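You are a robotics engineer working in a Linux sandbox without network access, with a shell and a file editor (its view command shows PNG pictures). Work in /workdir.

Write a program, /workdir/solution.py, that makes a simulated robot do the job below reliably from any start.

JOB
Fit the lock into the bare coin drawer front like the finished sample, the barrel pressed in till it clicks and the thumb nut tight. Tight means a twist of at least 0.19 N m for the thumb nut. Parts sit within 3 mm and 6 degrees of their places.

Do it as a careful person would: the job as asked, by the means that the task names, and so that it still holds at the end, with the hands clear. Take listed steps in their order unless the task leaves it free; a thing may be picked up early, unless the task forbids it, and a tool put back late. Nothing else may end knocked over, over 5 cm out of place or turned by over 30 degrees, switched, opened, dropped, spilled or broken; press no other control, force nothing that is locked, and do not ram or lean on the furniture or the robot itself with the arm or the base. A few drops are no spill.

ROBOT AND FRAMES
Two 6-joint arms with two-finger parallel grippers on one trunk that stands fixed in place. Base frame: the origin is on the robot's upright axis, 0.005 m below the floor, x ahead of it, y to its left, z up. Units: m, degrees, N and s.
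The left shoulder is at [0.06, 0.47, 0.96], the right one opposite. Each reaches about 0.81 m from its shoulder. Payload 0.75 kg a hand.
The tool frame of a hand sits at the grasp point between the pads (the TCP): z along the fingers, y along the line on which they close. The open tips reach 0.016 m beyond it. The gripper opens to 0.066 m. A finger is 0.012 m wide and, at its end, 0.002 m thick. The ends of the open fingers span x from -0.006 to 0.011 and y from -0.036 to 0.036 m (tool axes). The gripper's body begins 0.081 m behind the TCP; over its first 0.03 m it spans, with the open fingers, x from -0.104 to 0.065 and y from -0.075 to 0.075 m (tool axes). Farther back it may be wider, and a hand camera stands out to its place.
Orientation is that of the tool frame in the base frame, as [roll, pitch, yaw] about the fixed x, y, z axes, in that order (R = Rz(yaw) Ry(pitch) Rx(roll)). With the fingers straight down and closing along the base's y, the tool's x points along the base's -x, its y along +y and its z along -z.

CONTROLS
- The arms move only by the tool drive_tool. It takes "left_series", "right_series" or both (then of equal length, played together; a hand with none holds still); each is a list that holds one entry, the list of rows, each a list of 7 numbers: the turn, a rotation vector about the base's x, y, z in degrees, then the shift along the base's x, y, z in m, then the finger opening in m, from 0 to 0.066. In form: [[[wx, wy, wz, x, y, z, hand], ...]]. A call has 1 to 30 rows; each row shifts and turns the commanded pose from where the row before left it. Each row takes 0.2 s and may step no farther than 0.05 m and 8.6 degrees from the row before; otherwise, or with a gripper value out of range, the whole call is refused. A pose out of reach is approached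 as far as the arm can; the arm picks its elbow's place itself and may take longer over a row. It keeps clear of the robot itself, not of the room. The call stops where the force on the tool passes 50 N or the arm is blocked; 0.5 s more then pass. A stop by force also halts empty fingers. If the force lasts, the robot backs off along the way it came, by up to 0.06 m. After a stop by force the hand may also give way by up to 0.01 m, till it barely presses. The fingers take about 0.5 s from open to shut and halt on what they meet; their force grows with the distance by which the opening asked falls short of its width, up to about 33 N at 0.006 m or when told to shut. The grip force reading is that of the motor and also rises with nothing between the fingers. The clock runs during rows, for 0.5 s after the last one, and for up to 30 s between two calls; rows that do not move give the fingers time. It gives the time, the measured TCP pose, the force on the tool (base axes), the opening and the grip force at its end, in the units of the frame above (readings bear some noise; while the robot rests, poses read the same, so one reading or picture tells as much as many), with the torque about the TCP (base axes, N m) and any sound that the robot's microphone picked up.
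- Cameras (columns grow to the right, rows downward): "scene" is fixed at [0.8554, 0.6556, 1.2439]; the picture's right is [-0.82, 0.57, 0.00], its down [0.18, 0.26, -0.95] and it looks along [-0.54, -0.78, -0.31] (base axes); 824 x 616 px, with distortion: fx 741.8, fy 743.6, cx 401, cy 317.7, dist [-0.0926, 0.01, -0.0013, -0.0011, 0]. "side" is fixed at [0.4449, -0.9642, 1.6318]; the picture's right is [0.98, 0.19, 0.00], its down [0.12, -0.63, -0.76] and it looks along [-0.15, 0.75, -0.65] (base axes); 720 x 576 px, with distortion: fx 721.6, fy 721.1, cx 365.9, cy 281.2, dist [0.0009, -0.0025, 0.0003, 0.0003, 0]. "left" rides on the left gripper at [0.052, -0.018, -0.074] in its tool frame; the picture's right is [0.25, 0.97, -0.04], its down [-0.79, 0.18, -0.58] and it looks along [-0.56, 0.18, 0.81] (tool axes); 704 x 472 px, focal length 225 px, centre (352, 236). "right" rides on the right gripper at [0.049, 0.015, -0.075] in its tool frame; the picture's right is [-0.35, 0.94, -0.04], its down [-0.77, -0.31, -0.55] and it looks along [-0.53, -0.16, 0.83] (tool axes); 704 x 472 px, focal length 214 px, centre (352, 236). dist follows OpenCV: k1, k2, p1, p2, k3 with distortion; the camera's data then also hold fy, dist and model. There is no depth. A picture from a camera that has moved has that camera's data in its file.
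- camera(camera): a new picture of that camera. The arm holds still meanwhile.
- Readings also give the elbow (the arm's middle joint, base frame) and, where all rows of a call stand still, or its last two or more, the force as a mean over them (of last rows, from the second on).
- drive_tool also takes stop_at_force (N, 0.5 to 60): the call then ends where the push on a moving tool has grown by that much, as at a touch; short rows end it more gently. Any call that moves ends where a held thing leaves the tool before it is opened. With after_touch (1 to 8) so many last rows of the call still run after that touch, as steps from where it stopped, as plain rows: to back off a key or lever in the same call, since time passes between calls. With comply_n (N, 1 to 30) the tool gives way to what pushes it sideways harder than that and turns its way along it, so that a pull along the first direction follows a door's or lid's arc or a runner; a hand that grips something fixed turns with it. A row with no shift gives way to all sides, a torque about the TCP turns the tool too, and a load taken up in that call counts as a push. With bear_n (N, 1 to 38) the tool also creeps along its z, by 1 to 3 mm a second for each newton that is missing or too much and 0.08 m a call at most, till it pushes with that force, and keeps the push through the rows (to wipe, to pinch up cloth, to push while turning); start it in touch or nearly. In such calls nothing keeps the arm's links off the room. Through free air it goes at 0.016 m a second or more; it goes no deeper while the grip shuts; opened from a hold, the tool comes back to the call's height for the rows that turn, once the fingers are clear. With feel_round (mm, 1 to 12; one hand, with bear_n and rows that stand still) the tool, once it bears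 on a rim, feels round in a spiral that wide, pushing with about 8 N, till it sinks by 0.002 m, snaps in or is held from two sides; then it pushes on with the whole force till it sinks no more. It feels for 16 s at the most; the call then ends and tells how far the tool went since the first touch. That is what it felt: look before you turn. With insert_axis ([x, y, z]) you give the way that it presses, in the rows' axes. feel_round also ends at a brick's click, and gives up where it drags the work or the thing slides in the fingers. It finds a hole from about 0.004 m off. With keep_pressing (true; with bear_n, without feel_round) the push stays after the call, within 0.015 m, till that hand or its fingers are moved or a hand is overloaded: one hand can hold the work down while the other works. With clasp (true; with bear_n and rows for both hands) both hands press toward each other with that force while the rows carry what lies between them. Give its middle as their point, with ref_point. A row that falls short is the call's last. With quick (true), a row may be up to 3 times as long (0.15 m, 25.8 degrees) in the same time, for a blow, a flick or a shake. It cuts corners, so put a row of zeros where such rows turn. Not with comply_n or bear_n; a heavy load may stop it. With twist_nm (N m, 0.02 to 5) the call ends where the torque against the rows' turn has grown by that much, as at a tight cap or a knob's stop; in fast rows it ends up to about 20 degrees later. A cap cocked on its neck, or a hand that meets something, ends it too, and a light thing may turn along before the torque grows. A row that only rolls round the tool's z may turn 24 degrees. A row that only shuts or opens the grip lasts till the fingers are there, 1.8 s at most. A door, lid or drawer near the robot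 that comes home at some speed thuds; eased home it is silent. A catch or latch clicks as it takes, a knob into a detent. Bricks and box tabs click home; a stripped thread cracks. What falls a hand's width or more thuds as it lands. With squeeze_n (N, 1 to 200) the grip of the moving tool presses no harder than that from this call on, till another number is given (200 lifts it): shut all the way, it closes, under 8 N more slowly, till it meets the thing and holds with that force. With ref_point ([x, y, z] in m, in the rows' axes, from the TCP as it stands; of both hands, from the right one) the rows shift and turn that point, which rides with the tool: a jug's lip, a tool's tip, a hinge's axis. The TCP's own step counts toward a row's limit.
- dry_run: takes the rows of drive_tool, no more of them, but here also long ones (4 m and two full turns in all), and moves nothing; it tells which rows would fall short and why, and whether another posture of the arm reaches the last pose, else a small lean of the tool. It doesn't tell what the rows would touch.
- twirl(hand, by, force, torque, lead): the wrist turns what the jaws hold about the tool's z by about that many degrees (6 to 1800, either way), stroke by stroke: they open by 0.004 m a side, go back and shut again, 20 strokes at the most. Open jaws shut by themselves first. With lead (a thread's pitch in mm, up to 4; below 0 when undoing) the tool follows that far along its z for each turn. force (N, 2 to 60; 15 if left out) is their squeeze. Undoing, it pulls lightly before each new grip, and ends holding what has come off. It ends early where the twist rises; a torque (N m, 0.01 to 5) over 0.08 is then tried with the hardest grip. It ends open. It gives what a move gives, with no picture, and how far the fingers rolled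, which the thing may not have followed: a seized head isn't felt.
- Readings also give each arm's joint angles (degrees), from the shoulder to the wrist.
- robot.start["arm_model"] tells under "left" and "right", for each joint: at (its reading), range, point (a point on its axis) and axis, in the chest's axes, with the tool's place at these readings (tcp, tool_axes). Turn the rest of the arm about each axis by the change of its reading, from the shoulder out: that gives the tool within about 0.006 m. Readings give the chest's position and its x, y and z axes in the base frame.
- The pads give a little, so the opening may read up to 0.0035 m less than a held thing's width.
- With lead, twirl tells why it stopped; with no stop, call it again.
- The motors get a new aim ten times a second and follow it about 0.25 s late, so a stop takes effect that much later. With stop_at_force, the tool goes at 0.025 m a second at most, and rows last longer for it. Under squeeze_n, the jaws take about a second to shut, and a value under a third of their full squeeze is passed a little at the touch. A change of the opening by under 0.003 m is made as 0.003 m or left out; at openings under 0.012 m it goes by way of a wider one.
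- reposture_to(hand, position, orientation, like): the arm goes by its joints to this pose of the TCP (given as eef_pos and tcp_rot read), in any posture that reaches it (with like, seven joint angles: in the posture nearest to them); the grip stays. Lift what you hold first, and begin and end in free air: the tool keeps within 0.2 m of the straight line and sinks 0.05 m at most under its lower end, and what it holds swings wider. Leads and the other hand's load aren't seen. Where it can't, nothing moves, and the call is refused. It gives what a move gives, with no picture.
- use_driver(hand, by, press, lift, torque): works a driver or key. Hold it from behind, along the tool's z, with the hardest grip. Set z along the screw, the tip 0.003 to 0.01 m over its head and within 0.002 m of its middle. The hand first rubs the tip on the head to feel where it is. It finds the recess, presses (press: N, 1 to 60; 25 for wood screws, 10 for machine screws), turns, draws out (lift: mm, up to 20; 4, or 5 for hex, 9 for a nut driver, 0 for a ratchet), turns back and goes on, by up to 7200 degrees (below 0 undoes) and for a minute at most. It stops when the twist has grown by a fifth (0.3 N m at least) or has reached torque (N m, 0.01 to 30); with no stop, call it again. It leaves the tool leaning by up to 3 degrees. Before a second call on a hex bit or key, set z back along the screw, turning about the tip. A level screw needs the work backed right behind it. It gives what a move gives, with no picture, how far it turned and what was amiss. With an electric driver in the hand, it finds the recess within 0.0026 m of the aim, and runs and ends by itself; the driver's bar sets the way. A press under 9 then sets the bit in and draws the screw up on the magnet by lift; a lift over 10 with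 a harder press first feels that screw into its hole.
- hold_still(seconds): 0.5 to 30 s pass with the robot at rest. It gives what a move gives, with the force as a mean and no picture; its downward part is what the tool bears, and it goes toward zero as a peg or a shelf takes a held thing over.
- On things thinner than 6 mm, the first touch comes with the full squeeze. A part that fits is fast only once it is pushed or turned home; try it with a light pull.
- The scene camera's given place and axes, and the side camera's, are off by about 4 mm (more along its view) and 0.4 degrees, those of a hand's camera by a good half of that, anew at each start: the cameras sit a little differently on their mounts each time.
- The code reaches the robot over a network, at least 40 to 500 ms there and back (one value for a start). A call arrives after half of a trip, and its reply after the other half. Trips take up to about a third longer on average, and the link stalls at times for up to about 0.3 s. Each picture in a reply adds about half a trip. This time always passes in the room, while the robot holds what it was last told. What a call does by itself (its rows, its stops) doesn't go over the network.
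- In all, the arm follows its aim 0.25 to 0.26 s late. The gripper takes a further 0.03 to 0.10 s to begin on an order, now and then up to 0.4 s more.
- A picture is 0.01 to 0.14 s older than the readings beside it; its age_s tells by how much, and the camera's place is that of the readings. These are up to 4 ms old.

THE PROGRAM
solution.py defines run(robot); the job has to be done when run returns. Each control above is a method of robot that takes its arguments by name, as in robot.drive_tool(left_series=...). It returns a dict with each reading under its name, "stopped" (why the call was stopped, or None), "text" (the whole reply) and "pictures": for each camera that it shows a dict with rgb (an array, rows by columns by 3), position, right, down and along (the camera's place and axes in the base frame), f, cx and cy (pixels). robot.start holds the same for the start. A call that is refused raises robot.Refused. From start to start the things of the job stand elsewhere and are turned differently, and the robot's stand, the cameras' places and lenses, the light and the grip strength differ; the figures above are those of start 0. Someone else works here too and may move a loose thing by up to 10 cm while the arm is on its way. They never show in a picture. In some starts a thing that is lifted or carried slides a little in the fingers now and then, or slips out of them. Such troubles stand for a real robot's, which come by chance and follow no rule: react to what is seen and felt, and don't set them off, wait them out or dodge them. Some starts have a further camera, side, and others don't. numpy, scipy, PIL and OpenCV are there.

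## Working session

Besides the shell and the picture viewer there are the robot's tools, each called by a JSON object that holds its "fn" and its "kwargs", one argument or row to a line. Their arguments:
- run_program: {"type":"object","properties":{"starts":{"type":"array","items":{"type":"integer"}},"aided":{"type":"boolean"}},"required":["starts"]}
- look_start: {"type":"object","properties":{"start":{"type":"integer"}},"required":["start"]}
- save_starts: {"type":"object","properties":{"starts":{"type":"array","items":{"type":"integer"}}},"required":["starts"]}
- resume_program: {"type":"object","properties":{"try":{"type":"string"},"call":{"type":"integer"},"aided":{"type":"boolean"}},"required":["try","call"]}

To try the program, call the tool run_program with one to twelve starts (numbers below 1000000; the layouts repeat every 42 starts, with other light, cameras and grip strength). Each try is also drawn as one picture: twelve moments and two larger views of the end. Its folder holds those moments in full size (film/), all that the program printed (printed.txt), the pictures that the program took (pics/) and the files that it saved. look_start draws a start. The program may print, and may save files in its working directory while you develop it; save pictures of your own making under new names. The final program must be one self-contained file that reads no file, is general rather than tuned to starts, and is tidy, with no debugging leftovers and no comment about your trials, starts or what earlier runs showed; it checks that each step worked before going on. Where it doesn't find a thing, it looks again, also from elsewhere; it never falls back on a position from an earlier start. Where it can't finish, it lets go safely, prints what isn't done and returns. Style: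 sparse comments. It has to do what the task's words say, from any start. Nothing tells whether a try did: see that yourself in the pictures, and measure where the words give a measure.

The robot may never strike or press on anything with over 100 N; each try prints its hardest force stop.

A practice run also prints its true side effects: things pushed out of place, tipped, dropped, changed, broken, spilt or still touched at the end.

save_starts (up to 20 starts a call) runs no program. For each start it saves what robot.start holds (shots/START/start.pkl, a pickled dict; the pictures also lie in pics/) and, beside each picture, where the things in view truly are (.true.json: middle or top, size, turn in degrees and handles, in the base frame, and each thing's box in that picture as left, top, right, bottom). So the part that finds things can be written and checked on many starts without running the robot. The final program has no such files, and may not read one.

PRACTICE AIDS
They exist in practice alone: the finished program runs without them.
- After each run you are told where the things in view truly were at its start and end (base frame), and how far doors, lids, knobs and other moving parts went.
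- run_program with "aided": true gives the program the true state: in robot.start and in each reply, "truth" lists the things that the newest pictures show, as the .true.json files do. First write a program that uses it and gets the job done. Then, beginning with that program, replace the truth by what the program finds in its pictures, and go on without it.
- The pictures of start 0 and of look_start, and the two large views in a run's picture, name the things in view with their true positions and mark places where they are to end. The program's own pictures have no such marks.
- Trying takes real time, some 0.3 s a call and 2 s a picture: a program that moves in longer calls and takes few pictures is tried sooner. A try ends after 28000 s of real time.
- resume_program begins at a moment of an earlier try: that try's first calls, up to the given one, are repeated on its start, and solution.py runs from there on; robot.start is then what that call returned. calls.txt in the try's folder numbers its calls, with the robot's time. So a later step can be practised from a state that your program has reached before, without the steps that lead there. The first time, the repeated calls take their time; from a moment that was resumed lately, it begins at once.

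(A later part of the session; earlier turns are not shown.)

```bash
cd /workdir && wc -l src/*.py solution.py && cat src/e_job.py
```

```text
   266 src/a_geo.py
   212 src/b_vision.py
   215 src/c_scene.py
   280 src/d_arm.py
    93 src/dev.py
  1020 src/e_job.py
  1993 solution.py
  4079 total


# ---------------------------------------------------------------- the job

PAD = np.array([1.5, 0.0, 10.0])
TILTS = np.array([-36, -30, -24, -18, -12, -6, 0, 7, 14, 20]) * DEG  # below 0 lowers the camera
SIGHT = np.array([-0.185, 0.0, 1.0])  # in the tool frame, a hand camera's clear line of sight
HANDOVER = 4.0  # planning cost of putting a part down and taking it again
EASY_REACH = 555.0  # from a shoulder to a hand that points straight down
TIGHT = 0.3  # N m as read, with the wrist's friction and noise
SLID = sigmas(0, 6, 6, 0)
PROPPED = sigmas(8, 4, 4, 5)
ROCKED = sigmas(3, 3, 1.5, 2)
GRIPPED = np.diag([0.5 * DEG, 0.6 * DEG, 0.5 * DEG, 1, 0.4, 0.7])
SLIPPED = np.diag([0.5 * DEG, 6 * DEG, 0.5 * DEG, 2, 0.3, 3])


class GiveUp(Exception):
    pass


def hand_pose(point, yaw, tilt=0.0):
    R = rot(UP * yaw) @ np.diag([-1.0, 1, -1]) @ rot((0, tilt, 0))
    return pose(R, point - R @ PAD)


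def tip_depth(tilt):
    """How far the fingertips' lowest corner lies under the middle of the pads."""
    return (TIP[2] - PAD[2]) * np.cos(tilt) + max(-6 * np.sin(tilt), 3 * np.sin(tilt))


def about_pads(held, sigma):
    return adjoint(inv(held) @ flat(*PAD)) @ sigma


def hand_points(opening):
    """Points on the fingers, the gripper's body and its camera, in the tool frame."""
    finger = [(x, side * (opening / 2 + y), TIP[2] - up) for up in (0, 8, 18, 30, 42)
              for x in (-5 - 0.3 * up, 2, 9 + 0.2 * up) for y in (0.1 * up, 3 + 0.44 * up)
              for side in (1, -1)]
    body = [(x, y, -81) for x in (-104, 65) for y in range(-75, 76, 15)]
    camera = [(x, y, z) for x, z in ((72, -60), (88, -85)) for y in range(-40, 41, 16)]
    return np.array(finger + body + camera)


class Job:
    def __init__(self, robot):
        self.robot = robot
        self.scene = scene = Scene()
        self.sounds = []
        self.arms = [Arm(robot, side, scene, self.sounds) for side in ("left", "right")]
        pictures = robot.start["pictures"]
        self.cameras = [scene.put(Frame(name), None, camera_pose(pictures[name]), sigmas(0.4, 0.4, 4, 7))
                        for name in ("side", "scene") if name in pictures]
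        self.table = scene.put(Frame("table"), None, flat(z=860), sigmas(0, 0, 0, 10))
        self.front = Part("front", "grey", Posture(front_shape(), (126, 94, PLATE_TOP), 2))
        self.front.needed = 0.27
        self.sample = Part("sample", "red", Posture(sample_shape(), (26, 26, 57), 16))
        self.cam = Part("cam", "dark", Posture(cam_shape(), (74, 21.9, CAM_TOP), 2))
        self.barrel, self.bars, self.nut = make_barrel(), [make_bar(), make_bar()], make_nut()
        self.parts = [self.barrel, *self.bars, self.cam, self.nut]
        self.fitted, self.torques, self.pulls, self.turns = [], [], 0, 0.0
        self.surveyed = self.disturbed = self.tight = False
        self.tray_outline = self.latest = self.held_width = None
        self.rails = None  # the pose of the cam on its rests in the tray
        self.bare = np.zeros((0, 2))  # points that are known to be well on the table

    # ------------------------------------------------------------ looking

    def view(self, camera):
        return View(self.robot.camera(camera=camera.name)["pictures"][camera.name], camera)

    def look(self, arm, *parts):
        """Take a hand picture and tell for each part whether it is about where it was expected."""
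        self.latest = view = self.view(arm.camera)
        if np.trace(self.scene.cov[arm.camera.slot, arm.camera.slot]) > 0.4:
            self.scene.observe(view, arm.tool)
        seen = []
        for part in parts:
            if part.parent is arm.tool:
                seen.append(self.scene.observe(view, part, about_pads(part.local, SLIPPED), not part.seen_in_hand))
                part.seen_in_hand |= seen[-1]
            else:
                jump = PROPPED if part.propped else SLID if part.parent is self.table else ROCKED
                seen.append(self.scene.observe(view, part, jump) or part.propped)
        return seen

    def in_tray(self, points):
        """How far the points lie inside the tray's outline."""
        if self.tray_outline is None:
            return np.full(np.shape(points)[:-1], -999.0)
        planes = walls(self.tray_outline)
        return -(np.asarray(points)[..., :2] @ planes[:, :2].T + planes[:, 3]).max(-1)

    def find_tray(self, views):
        """The tray is the green rectangle with something red and something brass in it."""
        x, y = np.meshgrid(np.arange(150, 800, 2.0), np.arange(-750, 750, 2.0))
        best = 0
        for view in views:
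            back = inv(view.camera.world()) @ self.table.world()

            def top_view(colour, z):
                points = apply(back, np.dstack([x, y, np.full_like(x, z)]))
                return view.colour(colour, points) * view.shows(points.reshape(-1, 3)).reshape(x.shape)
            contents = top_view("red", 14), top_view("brass", 14)
            foot, rim = top_view("green", 2), top_view("green", TRAY_RIM)
            masks = (a & b for level in (0.15, 0.3, 0.6) for a in patches(foot > level) for b in patches(rim > level))
            for mask in masks:
                if mask.sum() < 5000:
                    continue
                box = cv2.minAreaRect(np.c_[x[mask > 0], y[mask > 0]].astype(np.float32))
                width, length = sorted(box[1])
                score = (sum(min((c * mask).sum() / 50, 1) for c in contents)
                         + 3 * (4 * mask.sum() / width / length - 1) - abs(length / width - 1.42)
                         - abs(length - 245) / 80 - norm(box[0] - self.ahead()[:2]) / 700)
                if score > best:
                    best = score
                    self.tray_outline = apply(flat(*box[0], yaw=box[2] * DEG),
                                              np.c_[rect(*box[1]), np.zeros(4)])[:, :2]
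        return best > 0

    def in_front(self, points):
        return (self.front.size / 2 - abs(apply(inv(self.scene.sized(self.front)), points)))[..., :2].min(-1)

    def on_rails(self, points):
        if self.rails is None:
            return np.full(np.shape(points)[:-1], -999.0)
        return (RAILS / 2 - abs(apply(inv(self.rails), points))[..., :2]).min(-1)

    def resting_places(self, view, part, spots):
        """Those of some spots on the table where the part could be seen, at each height it may lie at."""
        back = inv(view.camera.world()) @ self.table.world()
        if self.surveyed:
            spots = spots[self.on_table(spots) > -110]
        inside = self.in_tray(spots)
        if part is self.front:
            spots = spots[inside < -25]
        elif part is self.sample:
            eye = inv(back)[:3, 3]
            behind = eye + (spots - eye) * (eye[2] - NUT_TOP) / (eye[2] - part.size[2])
            spots = spots[(inside < -50) & (self.in_tray(behind) < 0)]
        else:
            on_front = self.in_front(spots) > 0
            railed = part is self.cam and (self.rails is None or self.on_rails(spots) > 0)
            spots[:, 2] = np.maximum((inside > 0) * np.where(railed, RAIL_TOP, TRAY_FLOOR), on_front * PLATE_TOP)
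            spots = np.concatenate([spots] + [spots[on_front] + z * UP for z in (10, 20)[:len(self.fitted)]])
            spots = spots[view.shows(apply(back, spots + part.size[2] * UP), self.scene.occluders(view, part))]
        spots = spots[view.shows(apply(back, spots))]
        if len(spots):
            core = part.skin * (*(part.size[:2].min() / part.size[:2]), 1)
            spots = spots[view.colour(part.colour, apply(back, spots[:, None] + core)).mean(1) > 0.3]
        return spots

    def doubt(self, part, T):
        """What speaks against a part having this pose on the table, as a loss of score."""
        doubt = 0.08 * sum(norm(T[:2, 3] - place[:2]) < part.size[0] / 4 + 5 for place in part.doubts)
        if part.tipped:
            doubt += 0.02 * (1 - part.shape.pose[2, 2])
        if part in self.bars:
            for twin in (bar for bar in self.bars if bar.parent and bar is not part):
                beside = abs(inv(twin.world()) @ T)
                doubt += beside[1, 0] < 0.25 and beside[1, 3] < 9 and beside[0, 3] < 60
            doubt += 0.15 * (abs(self.in_front(apply(T, [(-20, 0, 0), (20, 0, 0)]))) < 9).all()
        return doubt

    def candidates(self, view, part, centre, radius):
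        """The likeliest poses of a part near a centre."""
        back = inv(view.camera.world()) @ self.table.world()
        step = 4 if part is self.front else 3
        turn = min(0.3, 3.2 * step / part.size[0])
        yaws = np.linspace(0, 2 * np.pi / part.symmetry, max(int(2 * np.pi / part.symmetry / turn), 1), False)
        found = []
        for tile in grid(centre, radius + 12 * step, 25 * step):
            spots = grid(tile, 12 * step, step)
            spots = self.resting_places(view, part, spots[norm(spots[:, :2] - centre[:2], axis=1) < radius])
            for yaw in yaws if len(spots) else ():
                T = back @ flat(*spots.mean(0), yaw) @ np.diag([self.scene.scale] * 3 + [1])
                scores = view.scan(part, T, (spots - spots.mean(0)) @ back[:3, :3].T)
                T = flat(*spots[scores.argmax()], yaw)
                found.append((scores.max() - self.doubt(part, T), T))
        kept = []
        for _, T in sorted(found, key=lambda item: -item[0]):
            near = [K for K in kept if norm(K[:2, 3] - T[:2, 3]) < 8]
            if len(kept) < 6 + 2 * part.strayed and all(part.symmetry == 1 and K[:3, 0] @ T[:3, 0] < 0.5 for K in near):
                kept.append(T)
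        return kept

    def may_lean(self, part, T):
        """Whether a part with this pose on the table could be resting on something."""
        foot = apply(self.table.world() @ T, part.footprint())
        inside = self.in_tray(foot)
        gaps = [other.shape.gaps(apply(inv(other.world()), foot * (1, 1, 0) + (other.world()[2, 3] + 5) * UP)).min()
                for other in self.parts if other.parent and other is not part]
        return (min(gaps, default=9) < 1 or (inside.min() < 5 and inside.max() > -1)
                or self.in_front(foot).max() > -1 or self.on_rails(foot).max() > 0)

    def find(self, views, part, centre, radius, needed=0.38):
        """Search the pictures for a part; if it is found, the filter takes it up anew."""
        scene = self.scene
        sigma = sigmas(0.05, 4, 4, {self.front: 0.01, self.cam: 4}.get(part, 0.5))
        was, cov, ahead = (part.parent, part.local, part.posture), scene.cov.copy(), part.world()[:3, 0]
        anyhow = part.strayed and part is not self.front

        def suppose(posture, view, T, leaning):
            part.assume(posture)
            scene.put(part, self.table, max(T @ part.turns, key=lambda K: K[:3, 0] @ ahead),
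                      PROPPED if leaning else sigma)
            scene.tie(view, part)
        best, choice = needed, None
        for posture, view in product(part.postures if anyhow else part.postures[:1], views):
            part.assume(posture)
            for T in self.candidates(view, part, centre, radius):
                leaning = anyhow and self.may_lean(part, T)
                for free in range(1 + leaning):
                    suppose(posture, view, T, free)
                    score, fitted = scene.likeness(view, part)
                    score = score * (1 - 0.15 * free) - self.doubt(part, fitted)
                    if score > needed:
                        score += sum(max(scene.match(v, part).score - 0.25, 0) for v in views if v is not view)
                    if score > best:
                        best, choice = score, (posture, view, T, leaning)
        if choice:
            suppose(*choice)
            views = sorted(views, key=lambda view: view is not choice[1])
            if any([scene.observe(view, part) for view in views]):
                part.propped = choice[3] or part.misses > 1
                return True
        part.parent, part.local, posture = was
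        part.assume(posture)
        scene.cov = np.pad(cov, (0, len(scene.cov) - len(cov)))
        return False

    def nearest_arm(self, point):
        return min(self.arms, key=lambda arm: norm(point[:2] - arm.shoulder[:2]))

    def overlook(self, point, height=130):
        """Hold a hand at a height where its camera sees a point clear of the fingers."""
        arm = self.nearest_arm(point)
        poses = np.array([hand_pose(height * UP, arm.bearing(point), tilt) for tilt in TILTS[TILTS <= 0]])
        eyes, rays = (poses @ arm.camera.local)[:, :3, 3], poses[:, :3, :3] @ SIGHT
        poses[:, :3, 3] += np.r_[point[:2], self.table.local[2, 3]] - eyes + rays * eyes[:, 2:] / rays[:, 2:]
        self.travel(arm, poses[np.minimum(arm.effort(flat(z=-20) @ poses), 1000).argmin()], 60)
        return arm

    def outlooks(self, centre):
        """Pictures to search, with where and how far: close by, from the fixed cameras, then all round."""
        yield [self.view(self.overlook(centre, 110).camera)], centre, 150
        yield [self.view(camera) for camera in self.cameras], centre, 150
        points = [centre + (*shift, 0) for shift in ((80, 0), (-70, 0), (0, 130), (0, -130), (90, 130), (90, -130))]
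        if self.tray_outline is not None:
            points += [np.r_[self.tray_outline.mean(0), 0], self.front.world()[:3, 3]]
        for point in points:
            yield [self.view(self.overlook(point).camera)], point, 150
        for arm in self.arms:
            self.park(arm)
        yield [self.view(camera) for camera in self.cameras], centre, 350

    def search(self, part):
        """Find a part that is not where it was, and see from close above how it lies."""
        part.strayed = True
        if part.parent:
            centre = part.world()[:3, 3]
        else:
            centre = self.ahead() if part is self.front else np.r_[self.tray_outline.mean(0), 0]
        for needed in (0.39, SEEN):
            for views, point, radius in self.outlooks(centre):
                if self.find(views, part, point, radius, needed - 0.03) and self.inspect(part, needed):
                    part.strayed = False
                    return
            part.doubts = []
        raise GiveUp(f"the {part.name} was not found")

    def inspect(self, part, needed):
        for _ in range(3):
            place = part.world()[:3, 3]
            near_front = part is not self.front and self.in_front(place) > -30
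            self.look(self.overlook(place, 110 if part is self.front else 60), *[self.front] * bool(near_front))
            if not self.find([self.latest], part, place, 80, needed):
                part.doubts.append(place)
                return False
            if norm(part.world()[:2, 3] - place[:2]) < 25:
                return True
        return False
< truncated lines 293-704 >
...  if part.tipped:
            self.set_down(arm, part, seats[choice])
            return False

        def seat():
            return self.seats(part)[choice]

        def offset():
            scene.loosen(self.front, sigmas(0, 0.3, 0.5, 0))
            self.look(arm, self.front, part)
            return (part.world() - seat())[:3, 3]

        def lower(shift, height, tolerance, steps):
            arm.guide(part, origin, flat(*shift) @ seat(), height, tolerance, steps)
            return self.still_held(arm, part)
        self.travel(arm, flat(z=self.table.local[2, 3] + 68 - seat()[2, 3]) @ seat() @ inv(part.local))
        if not self.still_held(arm, part):
            return False
        if not self.look(arm, self.front, part)[0]:
            self.front.strayed = not self.find([self.latest] + [self.view(camera) for camera in self.cameras],
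                                               self.front, self.front.world()[:3, 3], 130)
            return False
        entry, deep = {self.barrel: (7.5, 6.5), self.cam: (9, 3.5), self.nut: (9, 3)}.get(part, (4.5, 3))
        drift = np.zeros(2)
        for attempt in range(5):
            # A bar comes down short of its stop and is pushed up to it afterwards.
            short = (2.5 + attempt / 2) * (part in self.bars) * seat()[:2, 0]
            shift = short - drift + scene.rng.normal(size=2) * 0.12 * attempt
            for _ in range(2):
                if not lower(shift, entry + 6, 0.8, 8):
                    return False
                if norm(offset()[:2] - shift) < 1.5:
                    break
            if not lower(shift, entry - 2, 0.5, 18) or (arm.load < arm.TOUCH and not lower(shift, -3, 1.0, 9)):
                return False
            rest = offset()
            if part is self.barrel and (self.latched() or rest[2] < deep or norm(rest[:2]) < 0.4 * attempt):
                if self.press_home(arm):
                    break
                rest = offset()
            if rest[2] < deep and part.world()[2, 2] > np.cos(8 * DEG):
                break
            drift = np.clip(drift + 0.25 * (rest[:2] - short), -0.6, 0.6)
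            arm.relax()
            arm.rise(entry + 12 - (part.world() - seat())[2, 3])
            if attempt == 4 or norm(apply(part.local @ grasp, TIP) - TIP) > 6:
                part.propped = self.disturbed = True
                return False
        for _ in range(2 if part in self.bars else 0):
            if rest @ seat()[:3, 0] > -0.5:
                arm.relax()
                if not lower(-1.5 * seat()[:2, 0], rest[2], 1.0, 6):
                    return False
                rest = offset()
        grasp = inv(part.local)
        self.let_go(arm, part, self.front, (inv(self.front.world()) @ seat())[2, 3])
        arm.rise(15, 60)
        seated = self.sits_right(arm, part)
        if part is self.barrel:
            return self.latched() or (not part.strayed and self.press_shoulders(arm, grasp))
        return seated

    def latched(self):
        """Whether the barrel has been heard to snap into its catch and not to pop out again."""
        return [word for word in ("pop", *self.sounds) if word in ("snap", "click", "pop")][-1] != "pop"

    def press_home(self, arm):
        start = arm.tip()
        for _ in range(20):
            if self.latched() or arm.load > 40 or abs(arm.tip() - start).max() > 7.5 or arm.press(3):
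                break
        arm.relax()
        return self.latched()

    def press_shoulders(self, arm, grasp):
        """Press on the barrel from above where it stands in its hole."""
        for _ in range(2):
            goal = self.barrel.level() @ flat(z=SHOULDER - apply(grasp, TIP)[2]) @ grasp
            arm.guide(arm.tool, PAD, goal, 14, 1.2)
            arm.grip(15 * self.scene.scale)
            arm.guide(arm.tool, PAD, goal, -5, 0.8, 20)
            self.press_home(arm)
            arm.grip(30)
            arm.rise(35)
            if self.latched() or not all(self.look(arm, self.front, self.barrel)):
                break
        return self.latched()

    def misfit(self, part):
        return min(inv(self.seats(part)) @ part.world(), key=lambda T: norm(T - np.eye(4)))

    def in_place(self, part):
        """Whether a part that was just seen has the pose that it is to end in."""
        if part in self.bars and self.scene.pin_shows(self.latest, part, self.scene.match(self.latest, part)) < 0.15:
            part.strayed = True
        if part.strayed or part.tipped:
            return False
        if part is self.nut:
            along, across, height, tilt = 5, 5, 9, 20
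        elif part in self.bars and self.cam not in self.fitted:
            along, across, height, tilt = 2.1, 1.5, 1.5, 3.5
        else:
            along, across, height, tilt = 3, 3, 2.5, 6
        error = self.misfit(part)
        return norm(error[:2, 3] / (along, across)) < 1 and error[2, 3] < height and error[2, 2] > np.cos(tilt * DEG)

    def sits_right(self, arm, part):
        """Check a part on the front, if need be with a second look."""
        self.scene.loosen(self.front, sigmas(0, 1.5, 3, 0))
        for height in (None, 65):
            arm = self.visit_front(height) if height else arm
            part.strayed = not all(self.look(arm, self.front, part))
            if self.in_place(part):
                return True
        return False

    def check_fitted(self):
        """See whether the topmost fitted parts are still in place."""
        self.disturbed = False
        top = self.fitted[-1:] if self.cam in self.fitted else [bar for bar in self.bars if bar in self.fitted]
        arm = self.visit_front(80)
        for part in top if self.turns < 2 else ():
            if not self.sits_right(arm, part):
                self.fitted.remove(part)
                self.turns = 0.0

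    def loose(self):
        return [part for part in self.parts if part not in self.fitted]

    def carried(self):
        return next(((arm, part) for arm, part in product(self.arms, self.parts) if part.parent is arm.tool),
                    (None, None))

    def next_part(self):
        """The first loose part; of the two bars, one that is in the hand or in the way on the front."""
        alike = [part for part in self.loose() if part.name == self.loose()[0].name]
        return max(alike, key=lambda part: (part is self.carried()[1], self.in_front(part.world()[:3, 3]) > -30))

    def advance(self, part):
        """Take the next step toward fitting a part."""
        nearer = None if self.fitted or self.pulls > 3 else self.nearer_place()
        arm, held = self.carried()
        if held and (held is not part or nearer is not None or self.disturbed or self.front.strayed):
            return self.set_down(arm, held)
        if self.front.strayed:
            return self.visit_front()
        if part.failures > 20:
            raise GiveUp(f"the {part.name} would not go into its place")
        if part.strayed or not part.parent:
            return self.search(part)
        if part is self.nut and not held and self.in_place(part):
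            # Its thread may have caught, so lifting it would pull the barrel out.
            self.expect_nut()
            return self.fitted.append(part)
        if part.propped:
            part.failures += 1
            return self.lay_flat(part)
        if self.disturbed:
            return self.check_fitted()
        if nearer is not None:
            return self.draw_near(nearer)
        arm, grasp, spot = self.plan(part, arm)
        if not held and not self.pick(arm, part, grasp):
            part.failures += 1
        elif spot is not None:
            self.set_down(arm, part, spot)
        elif self.insert(arm, part):
            self.fitted.append(part)
            self.disturbed |= self.loose()[:1] == [self.cam]
        else:
            part.failures += 1

    # ------------------------------------------------------------ tightening

    def expect_nut(self):
        self.nut.propped = False
        self.scene.put(self.nut, self.front, flat(z=self.nut_height() * self.scene.scale), sigmas(1.5, 0, 1.5, 0.4))

    def nut_grasp(self, yaw, tilt):
        centre = apply(self.nut.world(), 10 * UP)
        centre[2] = self.front.world()[2, 3] + self.nut_height() * self.scene.scale + 5 + tip_depth(tilt)
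        return hand_pose(centre, yaw, tilt) @ flat(PAD[0])

    def plan_stroke(self):
        """The arm, tilt, first yaw and sweep of the longest clockwise stroke within reach."""
        options = []
        for arm in self.arms:
            middle = arm.bearing(self.nut.world()[:3, 3])
            for tilt in TILTS[TILTS <= 0]:
                halves = np.arange(0, 156, 5) * DEG
                reach = norm(arm.wrist_vector(np.array([self.nut_grasp(middle + a, tilt) for a in halves])), axis=1)
                half = halves[reach < arm.REACH].max(initial=0)
                options.append((half * (1 + 0.9 * tilt) - reach[0] / 1e4, arm, tilt, middle + half, 2 * half))
        return max(options, key=lambda option: option[0])[1:]

    def take_nut(self, arm, yaw, tilt):
        nut, scene = self.nut, self.scene
        opening = nut.size[1] * scene.scale + 12
        if norm(arm.tip() - nut.world()[:3, 3]) > 50:
            self.travel(arm, flat(z=45) @ self.nut_grasp(yaw, tilt), 60)
            if not any(self.look(arm, self.front, nut)):
                return False
        arm.move(flat(z=22) @ self.nut_grasp(yaw, tilt), opening)
        overshoot = np.clip(self.nut_height() - THREAD_END + 2, 2.5, 5)
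        if self.reach_for(arm, nut, inv(nut.level()) @ self.nut_grasp(yaw, tilt), overshoot):
            return True
        arm.grip(opening)
        arm.rise(30)
        return False

    def strained(self):
        return sum(torque > 0.6 * TIGHT for torque in self.torques)

    def stroke(self):
        """Turn the nut as far as the wrist goes, or till it is tight."""
        arm, tilt, yaw, sweep = self.plan_stroke()
        if not self.take_nut(arm, yaw, tilt):
            return self.check_fitted()
        if not self.latched() and not self.press_home(arm):
            raise GiveUp("the barrel has come out of its catch")
        wrench = Wrench(arm, apply(self.nut.world(), 10 * UP), self.front.world()[:3, 3])
        wrench.centre()
        firm = False
        for _ in range(150):
            if wrench.angle >= sweep or wrench.stopped or self.tight or arm.width < self.held_width - 1.5:
                break
            near = self.turns + wrench.angle / (2 * np.pi) > 4.5
            firm = arm.torque > (0.1 if firm else 0.14)
            # Only the push on the nut keeps the front from turning along.
            step, force = (4, 24 if self.strained() < 8 else 33) if firm else (16, 11) if near else (32, 8)
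            wrench.turn(min(step * DEG, sweep - wrench.angle + 1e-6), force)
            self.torques.append(arm.torque)
            high = sorted([0] * 6 + self.torques[-10:], reverse=True)
            self.tight = ((high[0] > 1.4 * TIGHT and high[1] > TIGHT) or high[5] > TIGHT
                          or (self.strained() > 25 and high[4] > 0.85 * TIGHT))
        self.turns += wrench.angle / (2 * np.pi)
        if self.tight:
            # Take the strain off and bring the barrel back to the middle of its play.
            wrench.turn(-4 * DEG, 12)
            wrench.turn(-2.5 * DEG, 10)
            wrench.centre()
        self.expect_nut()
        self.scene.loosen(self.front, sigmas(0, 3, 2, 0))
        arm.relax()
        arm.grip(arm.width + 13)
        arm.rise(18)

    def push_back(self):
        """If the front was drawn near the table's edge, slide it back by its tight nut."""
        self.pulls = 0
        for _ in range(2):
            place, nut = self.front.world()[:3, 3], self.nut.world()[:3, 3]
            goal = self.front_place(lambda goals: 5 * np.maximum(50 - self.on_table(goals), 0))
            if self.on_table(place) > min(20, self.on_table(goal) - 12):
                break
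            arm, T = self.poke(nut, goal)
            if self.take_nut(arm, arm.bearing(nut), -np.arccos(min(-T[2, 2], 1))):
                self.slide_front(arm, goal, arm.width + 13)

    def upright(self):
        """Look at the tight lock from two sides and tell whether the barrel stands straight."""
        arm, tilt, yaw, sweep = self.plan_stroke()
        self.scene.loosen(self.nut, sigmas(0, 0, 0, 2))
        for share in (0.8, 0.2):
            self.travel(arm, flat(z=28) @ self.nut_grasp(yaw - share * sweep, tilt), 60)
            if not any(self.look(arm, self.front, self.nut)):
                self.visit_front()
                return False
        if self.turns < 4 and self.misfit(self.nut)[2, 3] > 2.5:
            raise GiveUp("the nut is jammed above the cam")
        return norm(apply(self.nut.local, 10 * UP)[:2]) < 1.5

    def check_whole(self):
        arm = self.visit_front(90)
        for part in (*self.bars, self.cam):
            if not self.sits_right(arm, part):
                self.fitted.remove(part)
                raise GiveUp(f"the {part.name} does not look right")

    def work(self):
        self.survey()
        checks = 0
        for _ in range(200):
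            if self.barrel in self.fitted and self.cam not in self.fitted and not self.latched():
                self.fitted.remove(self.barrel)
            if self.loose():
                self.advance(self.next_part())
            elif not self.tight:
                if self.turns > 14 or self.strained() > 90:
                    raise GiveUp("the nut does not come tight")
                self.stroke()
            elif self.pulls:
                self.push_back()
            elif self.upright():
                return self.check_whole()
            elif checks == 3:
                raise GiveUp("the barrel may lean in its seat")
            else:
                checks, self.tight, self.torques = checks + 1, False, []
        raise GiveUp("too many steps were needed")

    def withdraw(self):
        arm, held = self.carried()
        if held:
            spot = self.free_spot(arm, held)
            self.travel(arm, flat(z=60) @ spot @ inv(held.local))
            arm.guide(held, np.zeros(3), spot, -8, 2.0, 16)
            self.let_go(arm, held, self.table, 0)
        for arm in self.arms:
            if not arm.parked:
                arm.grip(max(arm.width + 6, 13))
                self.park(arm)


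def run(robot):
    job = Job(robot)
    try:
        job.work()
        print(f"The lock is fitted: the barrel clicked home and the nut took {max(job.torques):.2f} N m.")
    except (GiveUp, robot.Refused, np.linalg.LinAlgError) as reason:
        left = [f"fit the {part.name}" for part in job.loose()] + ["tighten the nut"] * (not job.tight)
        print(f"Stopped: {reason}. Still to do:", ", ".join(left + ["check the lock against the sample"]))
    try:
        job.withdraw()
    except robot.Refused as reason:
        print(f"The hands could not be taken clear: {reason}")
```

```bash
cd /workdir; cat mk.sh fin.sh ev.sh sm.sh f.sh; cat ed.py
```

```text
#!/bin/bash
cd /workdir; (echo 'import os; os.environ["OPENBLAS_NUM_THREADS"]="1"'; cat src/[a-z]_*.py src/dev.py "$@") > solution.py; cp solution.py lib.py; python -m py_compile solution.py
#!/bin/bash
cd /workdir; cat src/[a-z]_*.py > solution.py; python -m py_compile solution.py && wc -l solution.py && md5sum solution.py
#!/bin/bash
# ev.sh RUN : only the unusual events of each try
for d in runs/$1_start*; do s=${d##*start}; echo -n "[$s] "; N=200 ./sm.sh $1/$s | tr '#' '\n' | grep -vE "^[0-9]+ (pick|down) . [a-z]+ *$|insert . [a-z]+ \[|stroke|^ *$" | sed -E 's/ TRUE.*//; s/ \[[^]]*\] -?[0-9]+( |$)/ /' | tr '\n' ';' | cut -c1-${C:-700}; echo; done
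#!/bin/bash
# sm.sh RUN/START [from to] : summary lines
awk -v a=${2:-0} -v b=${3:-99999} '{n=substr($1,2)+0; if(n>=a&&n<=b)print}' runs/*${1/\//_start}/log.txt | grep -E "<<|!!" | grep -vE "<< (plan|fit|withdraw|inspect.*True|lay_flat|survey|check_)|<< stroke.*False|<< find|4.0 degrees|heard: snap|heard: a thud|heard: thud" | sed -E 's/  */ /g; s/\[ /[/g; s/ cpu.*//; s/ t[0-9]* \[.*!!/ !!/; s/ hand out of reach, approached as far as the arm can//; s/<< //; s/ right / R /; s/ left / L /; s/(pick . [a-z]+ True).*[0-9]( TIP.*| PROP.*)?/\1/; s/ True//; s/\[[^]]*\] -?[0-9]+ rel //; s/set_down (. [a-z]+).*/down \1/; s/(pick . [a-z]+ False).*/\1/; s/stopped in row.*held thing.*/SLIP/' | cut -c1-${W:-110} | head -${N:-90} | tr '\n' ' '; echo
#!/bin/bash
# f.sh RUN/START from to : very compact call log
W=220 ./lg.sh $1 $2 $3 "see|>>|plan" | sed -E 's/ t[0-9]+ / /; s/ M [-0-9.]+//; s/ g[0-9]+//; s/press_home\///; s/guide\/nudge/n/; s/ F \[[-0-9.]+ [-0-9.]+ ([-0-9.]+)\]/ F\1/; s/ lag / /; s/ cpu.*//' | cut -c1-130 | tr '\n' ' '; echo; echo
def sub(f,a,b,n=1):
    p='/workdir/src/'+f;s=open(p).read();assert s.count(a)>=1 and (n==0 or s.count(a)==n),(f,a[:60],s.count(a));open(p,'w').write(s.replace(a,b))
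def between(f,a,b,new):
    p='/workdir/src/'+f;s=open(p).read();assert s.count(a)==1,(a,s.count(a));i=s.index(a);j=s.index(b,i+1) if b else len(s);open(p,'w').write(s[:i]+new+s[j:])
```

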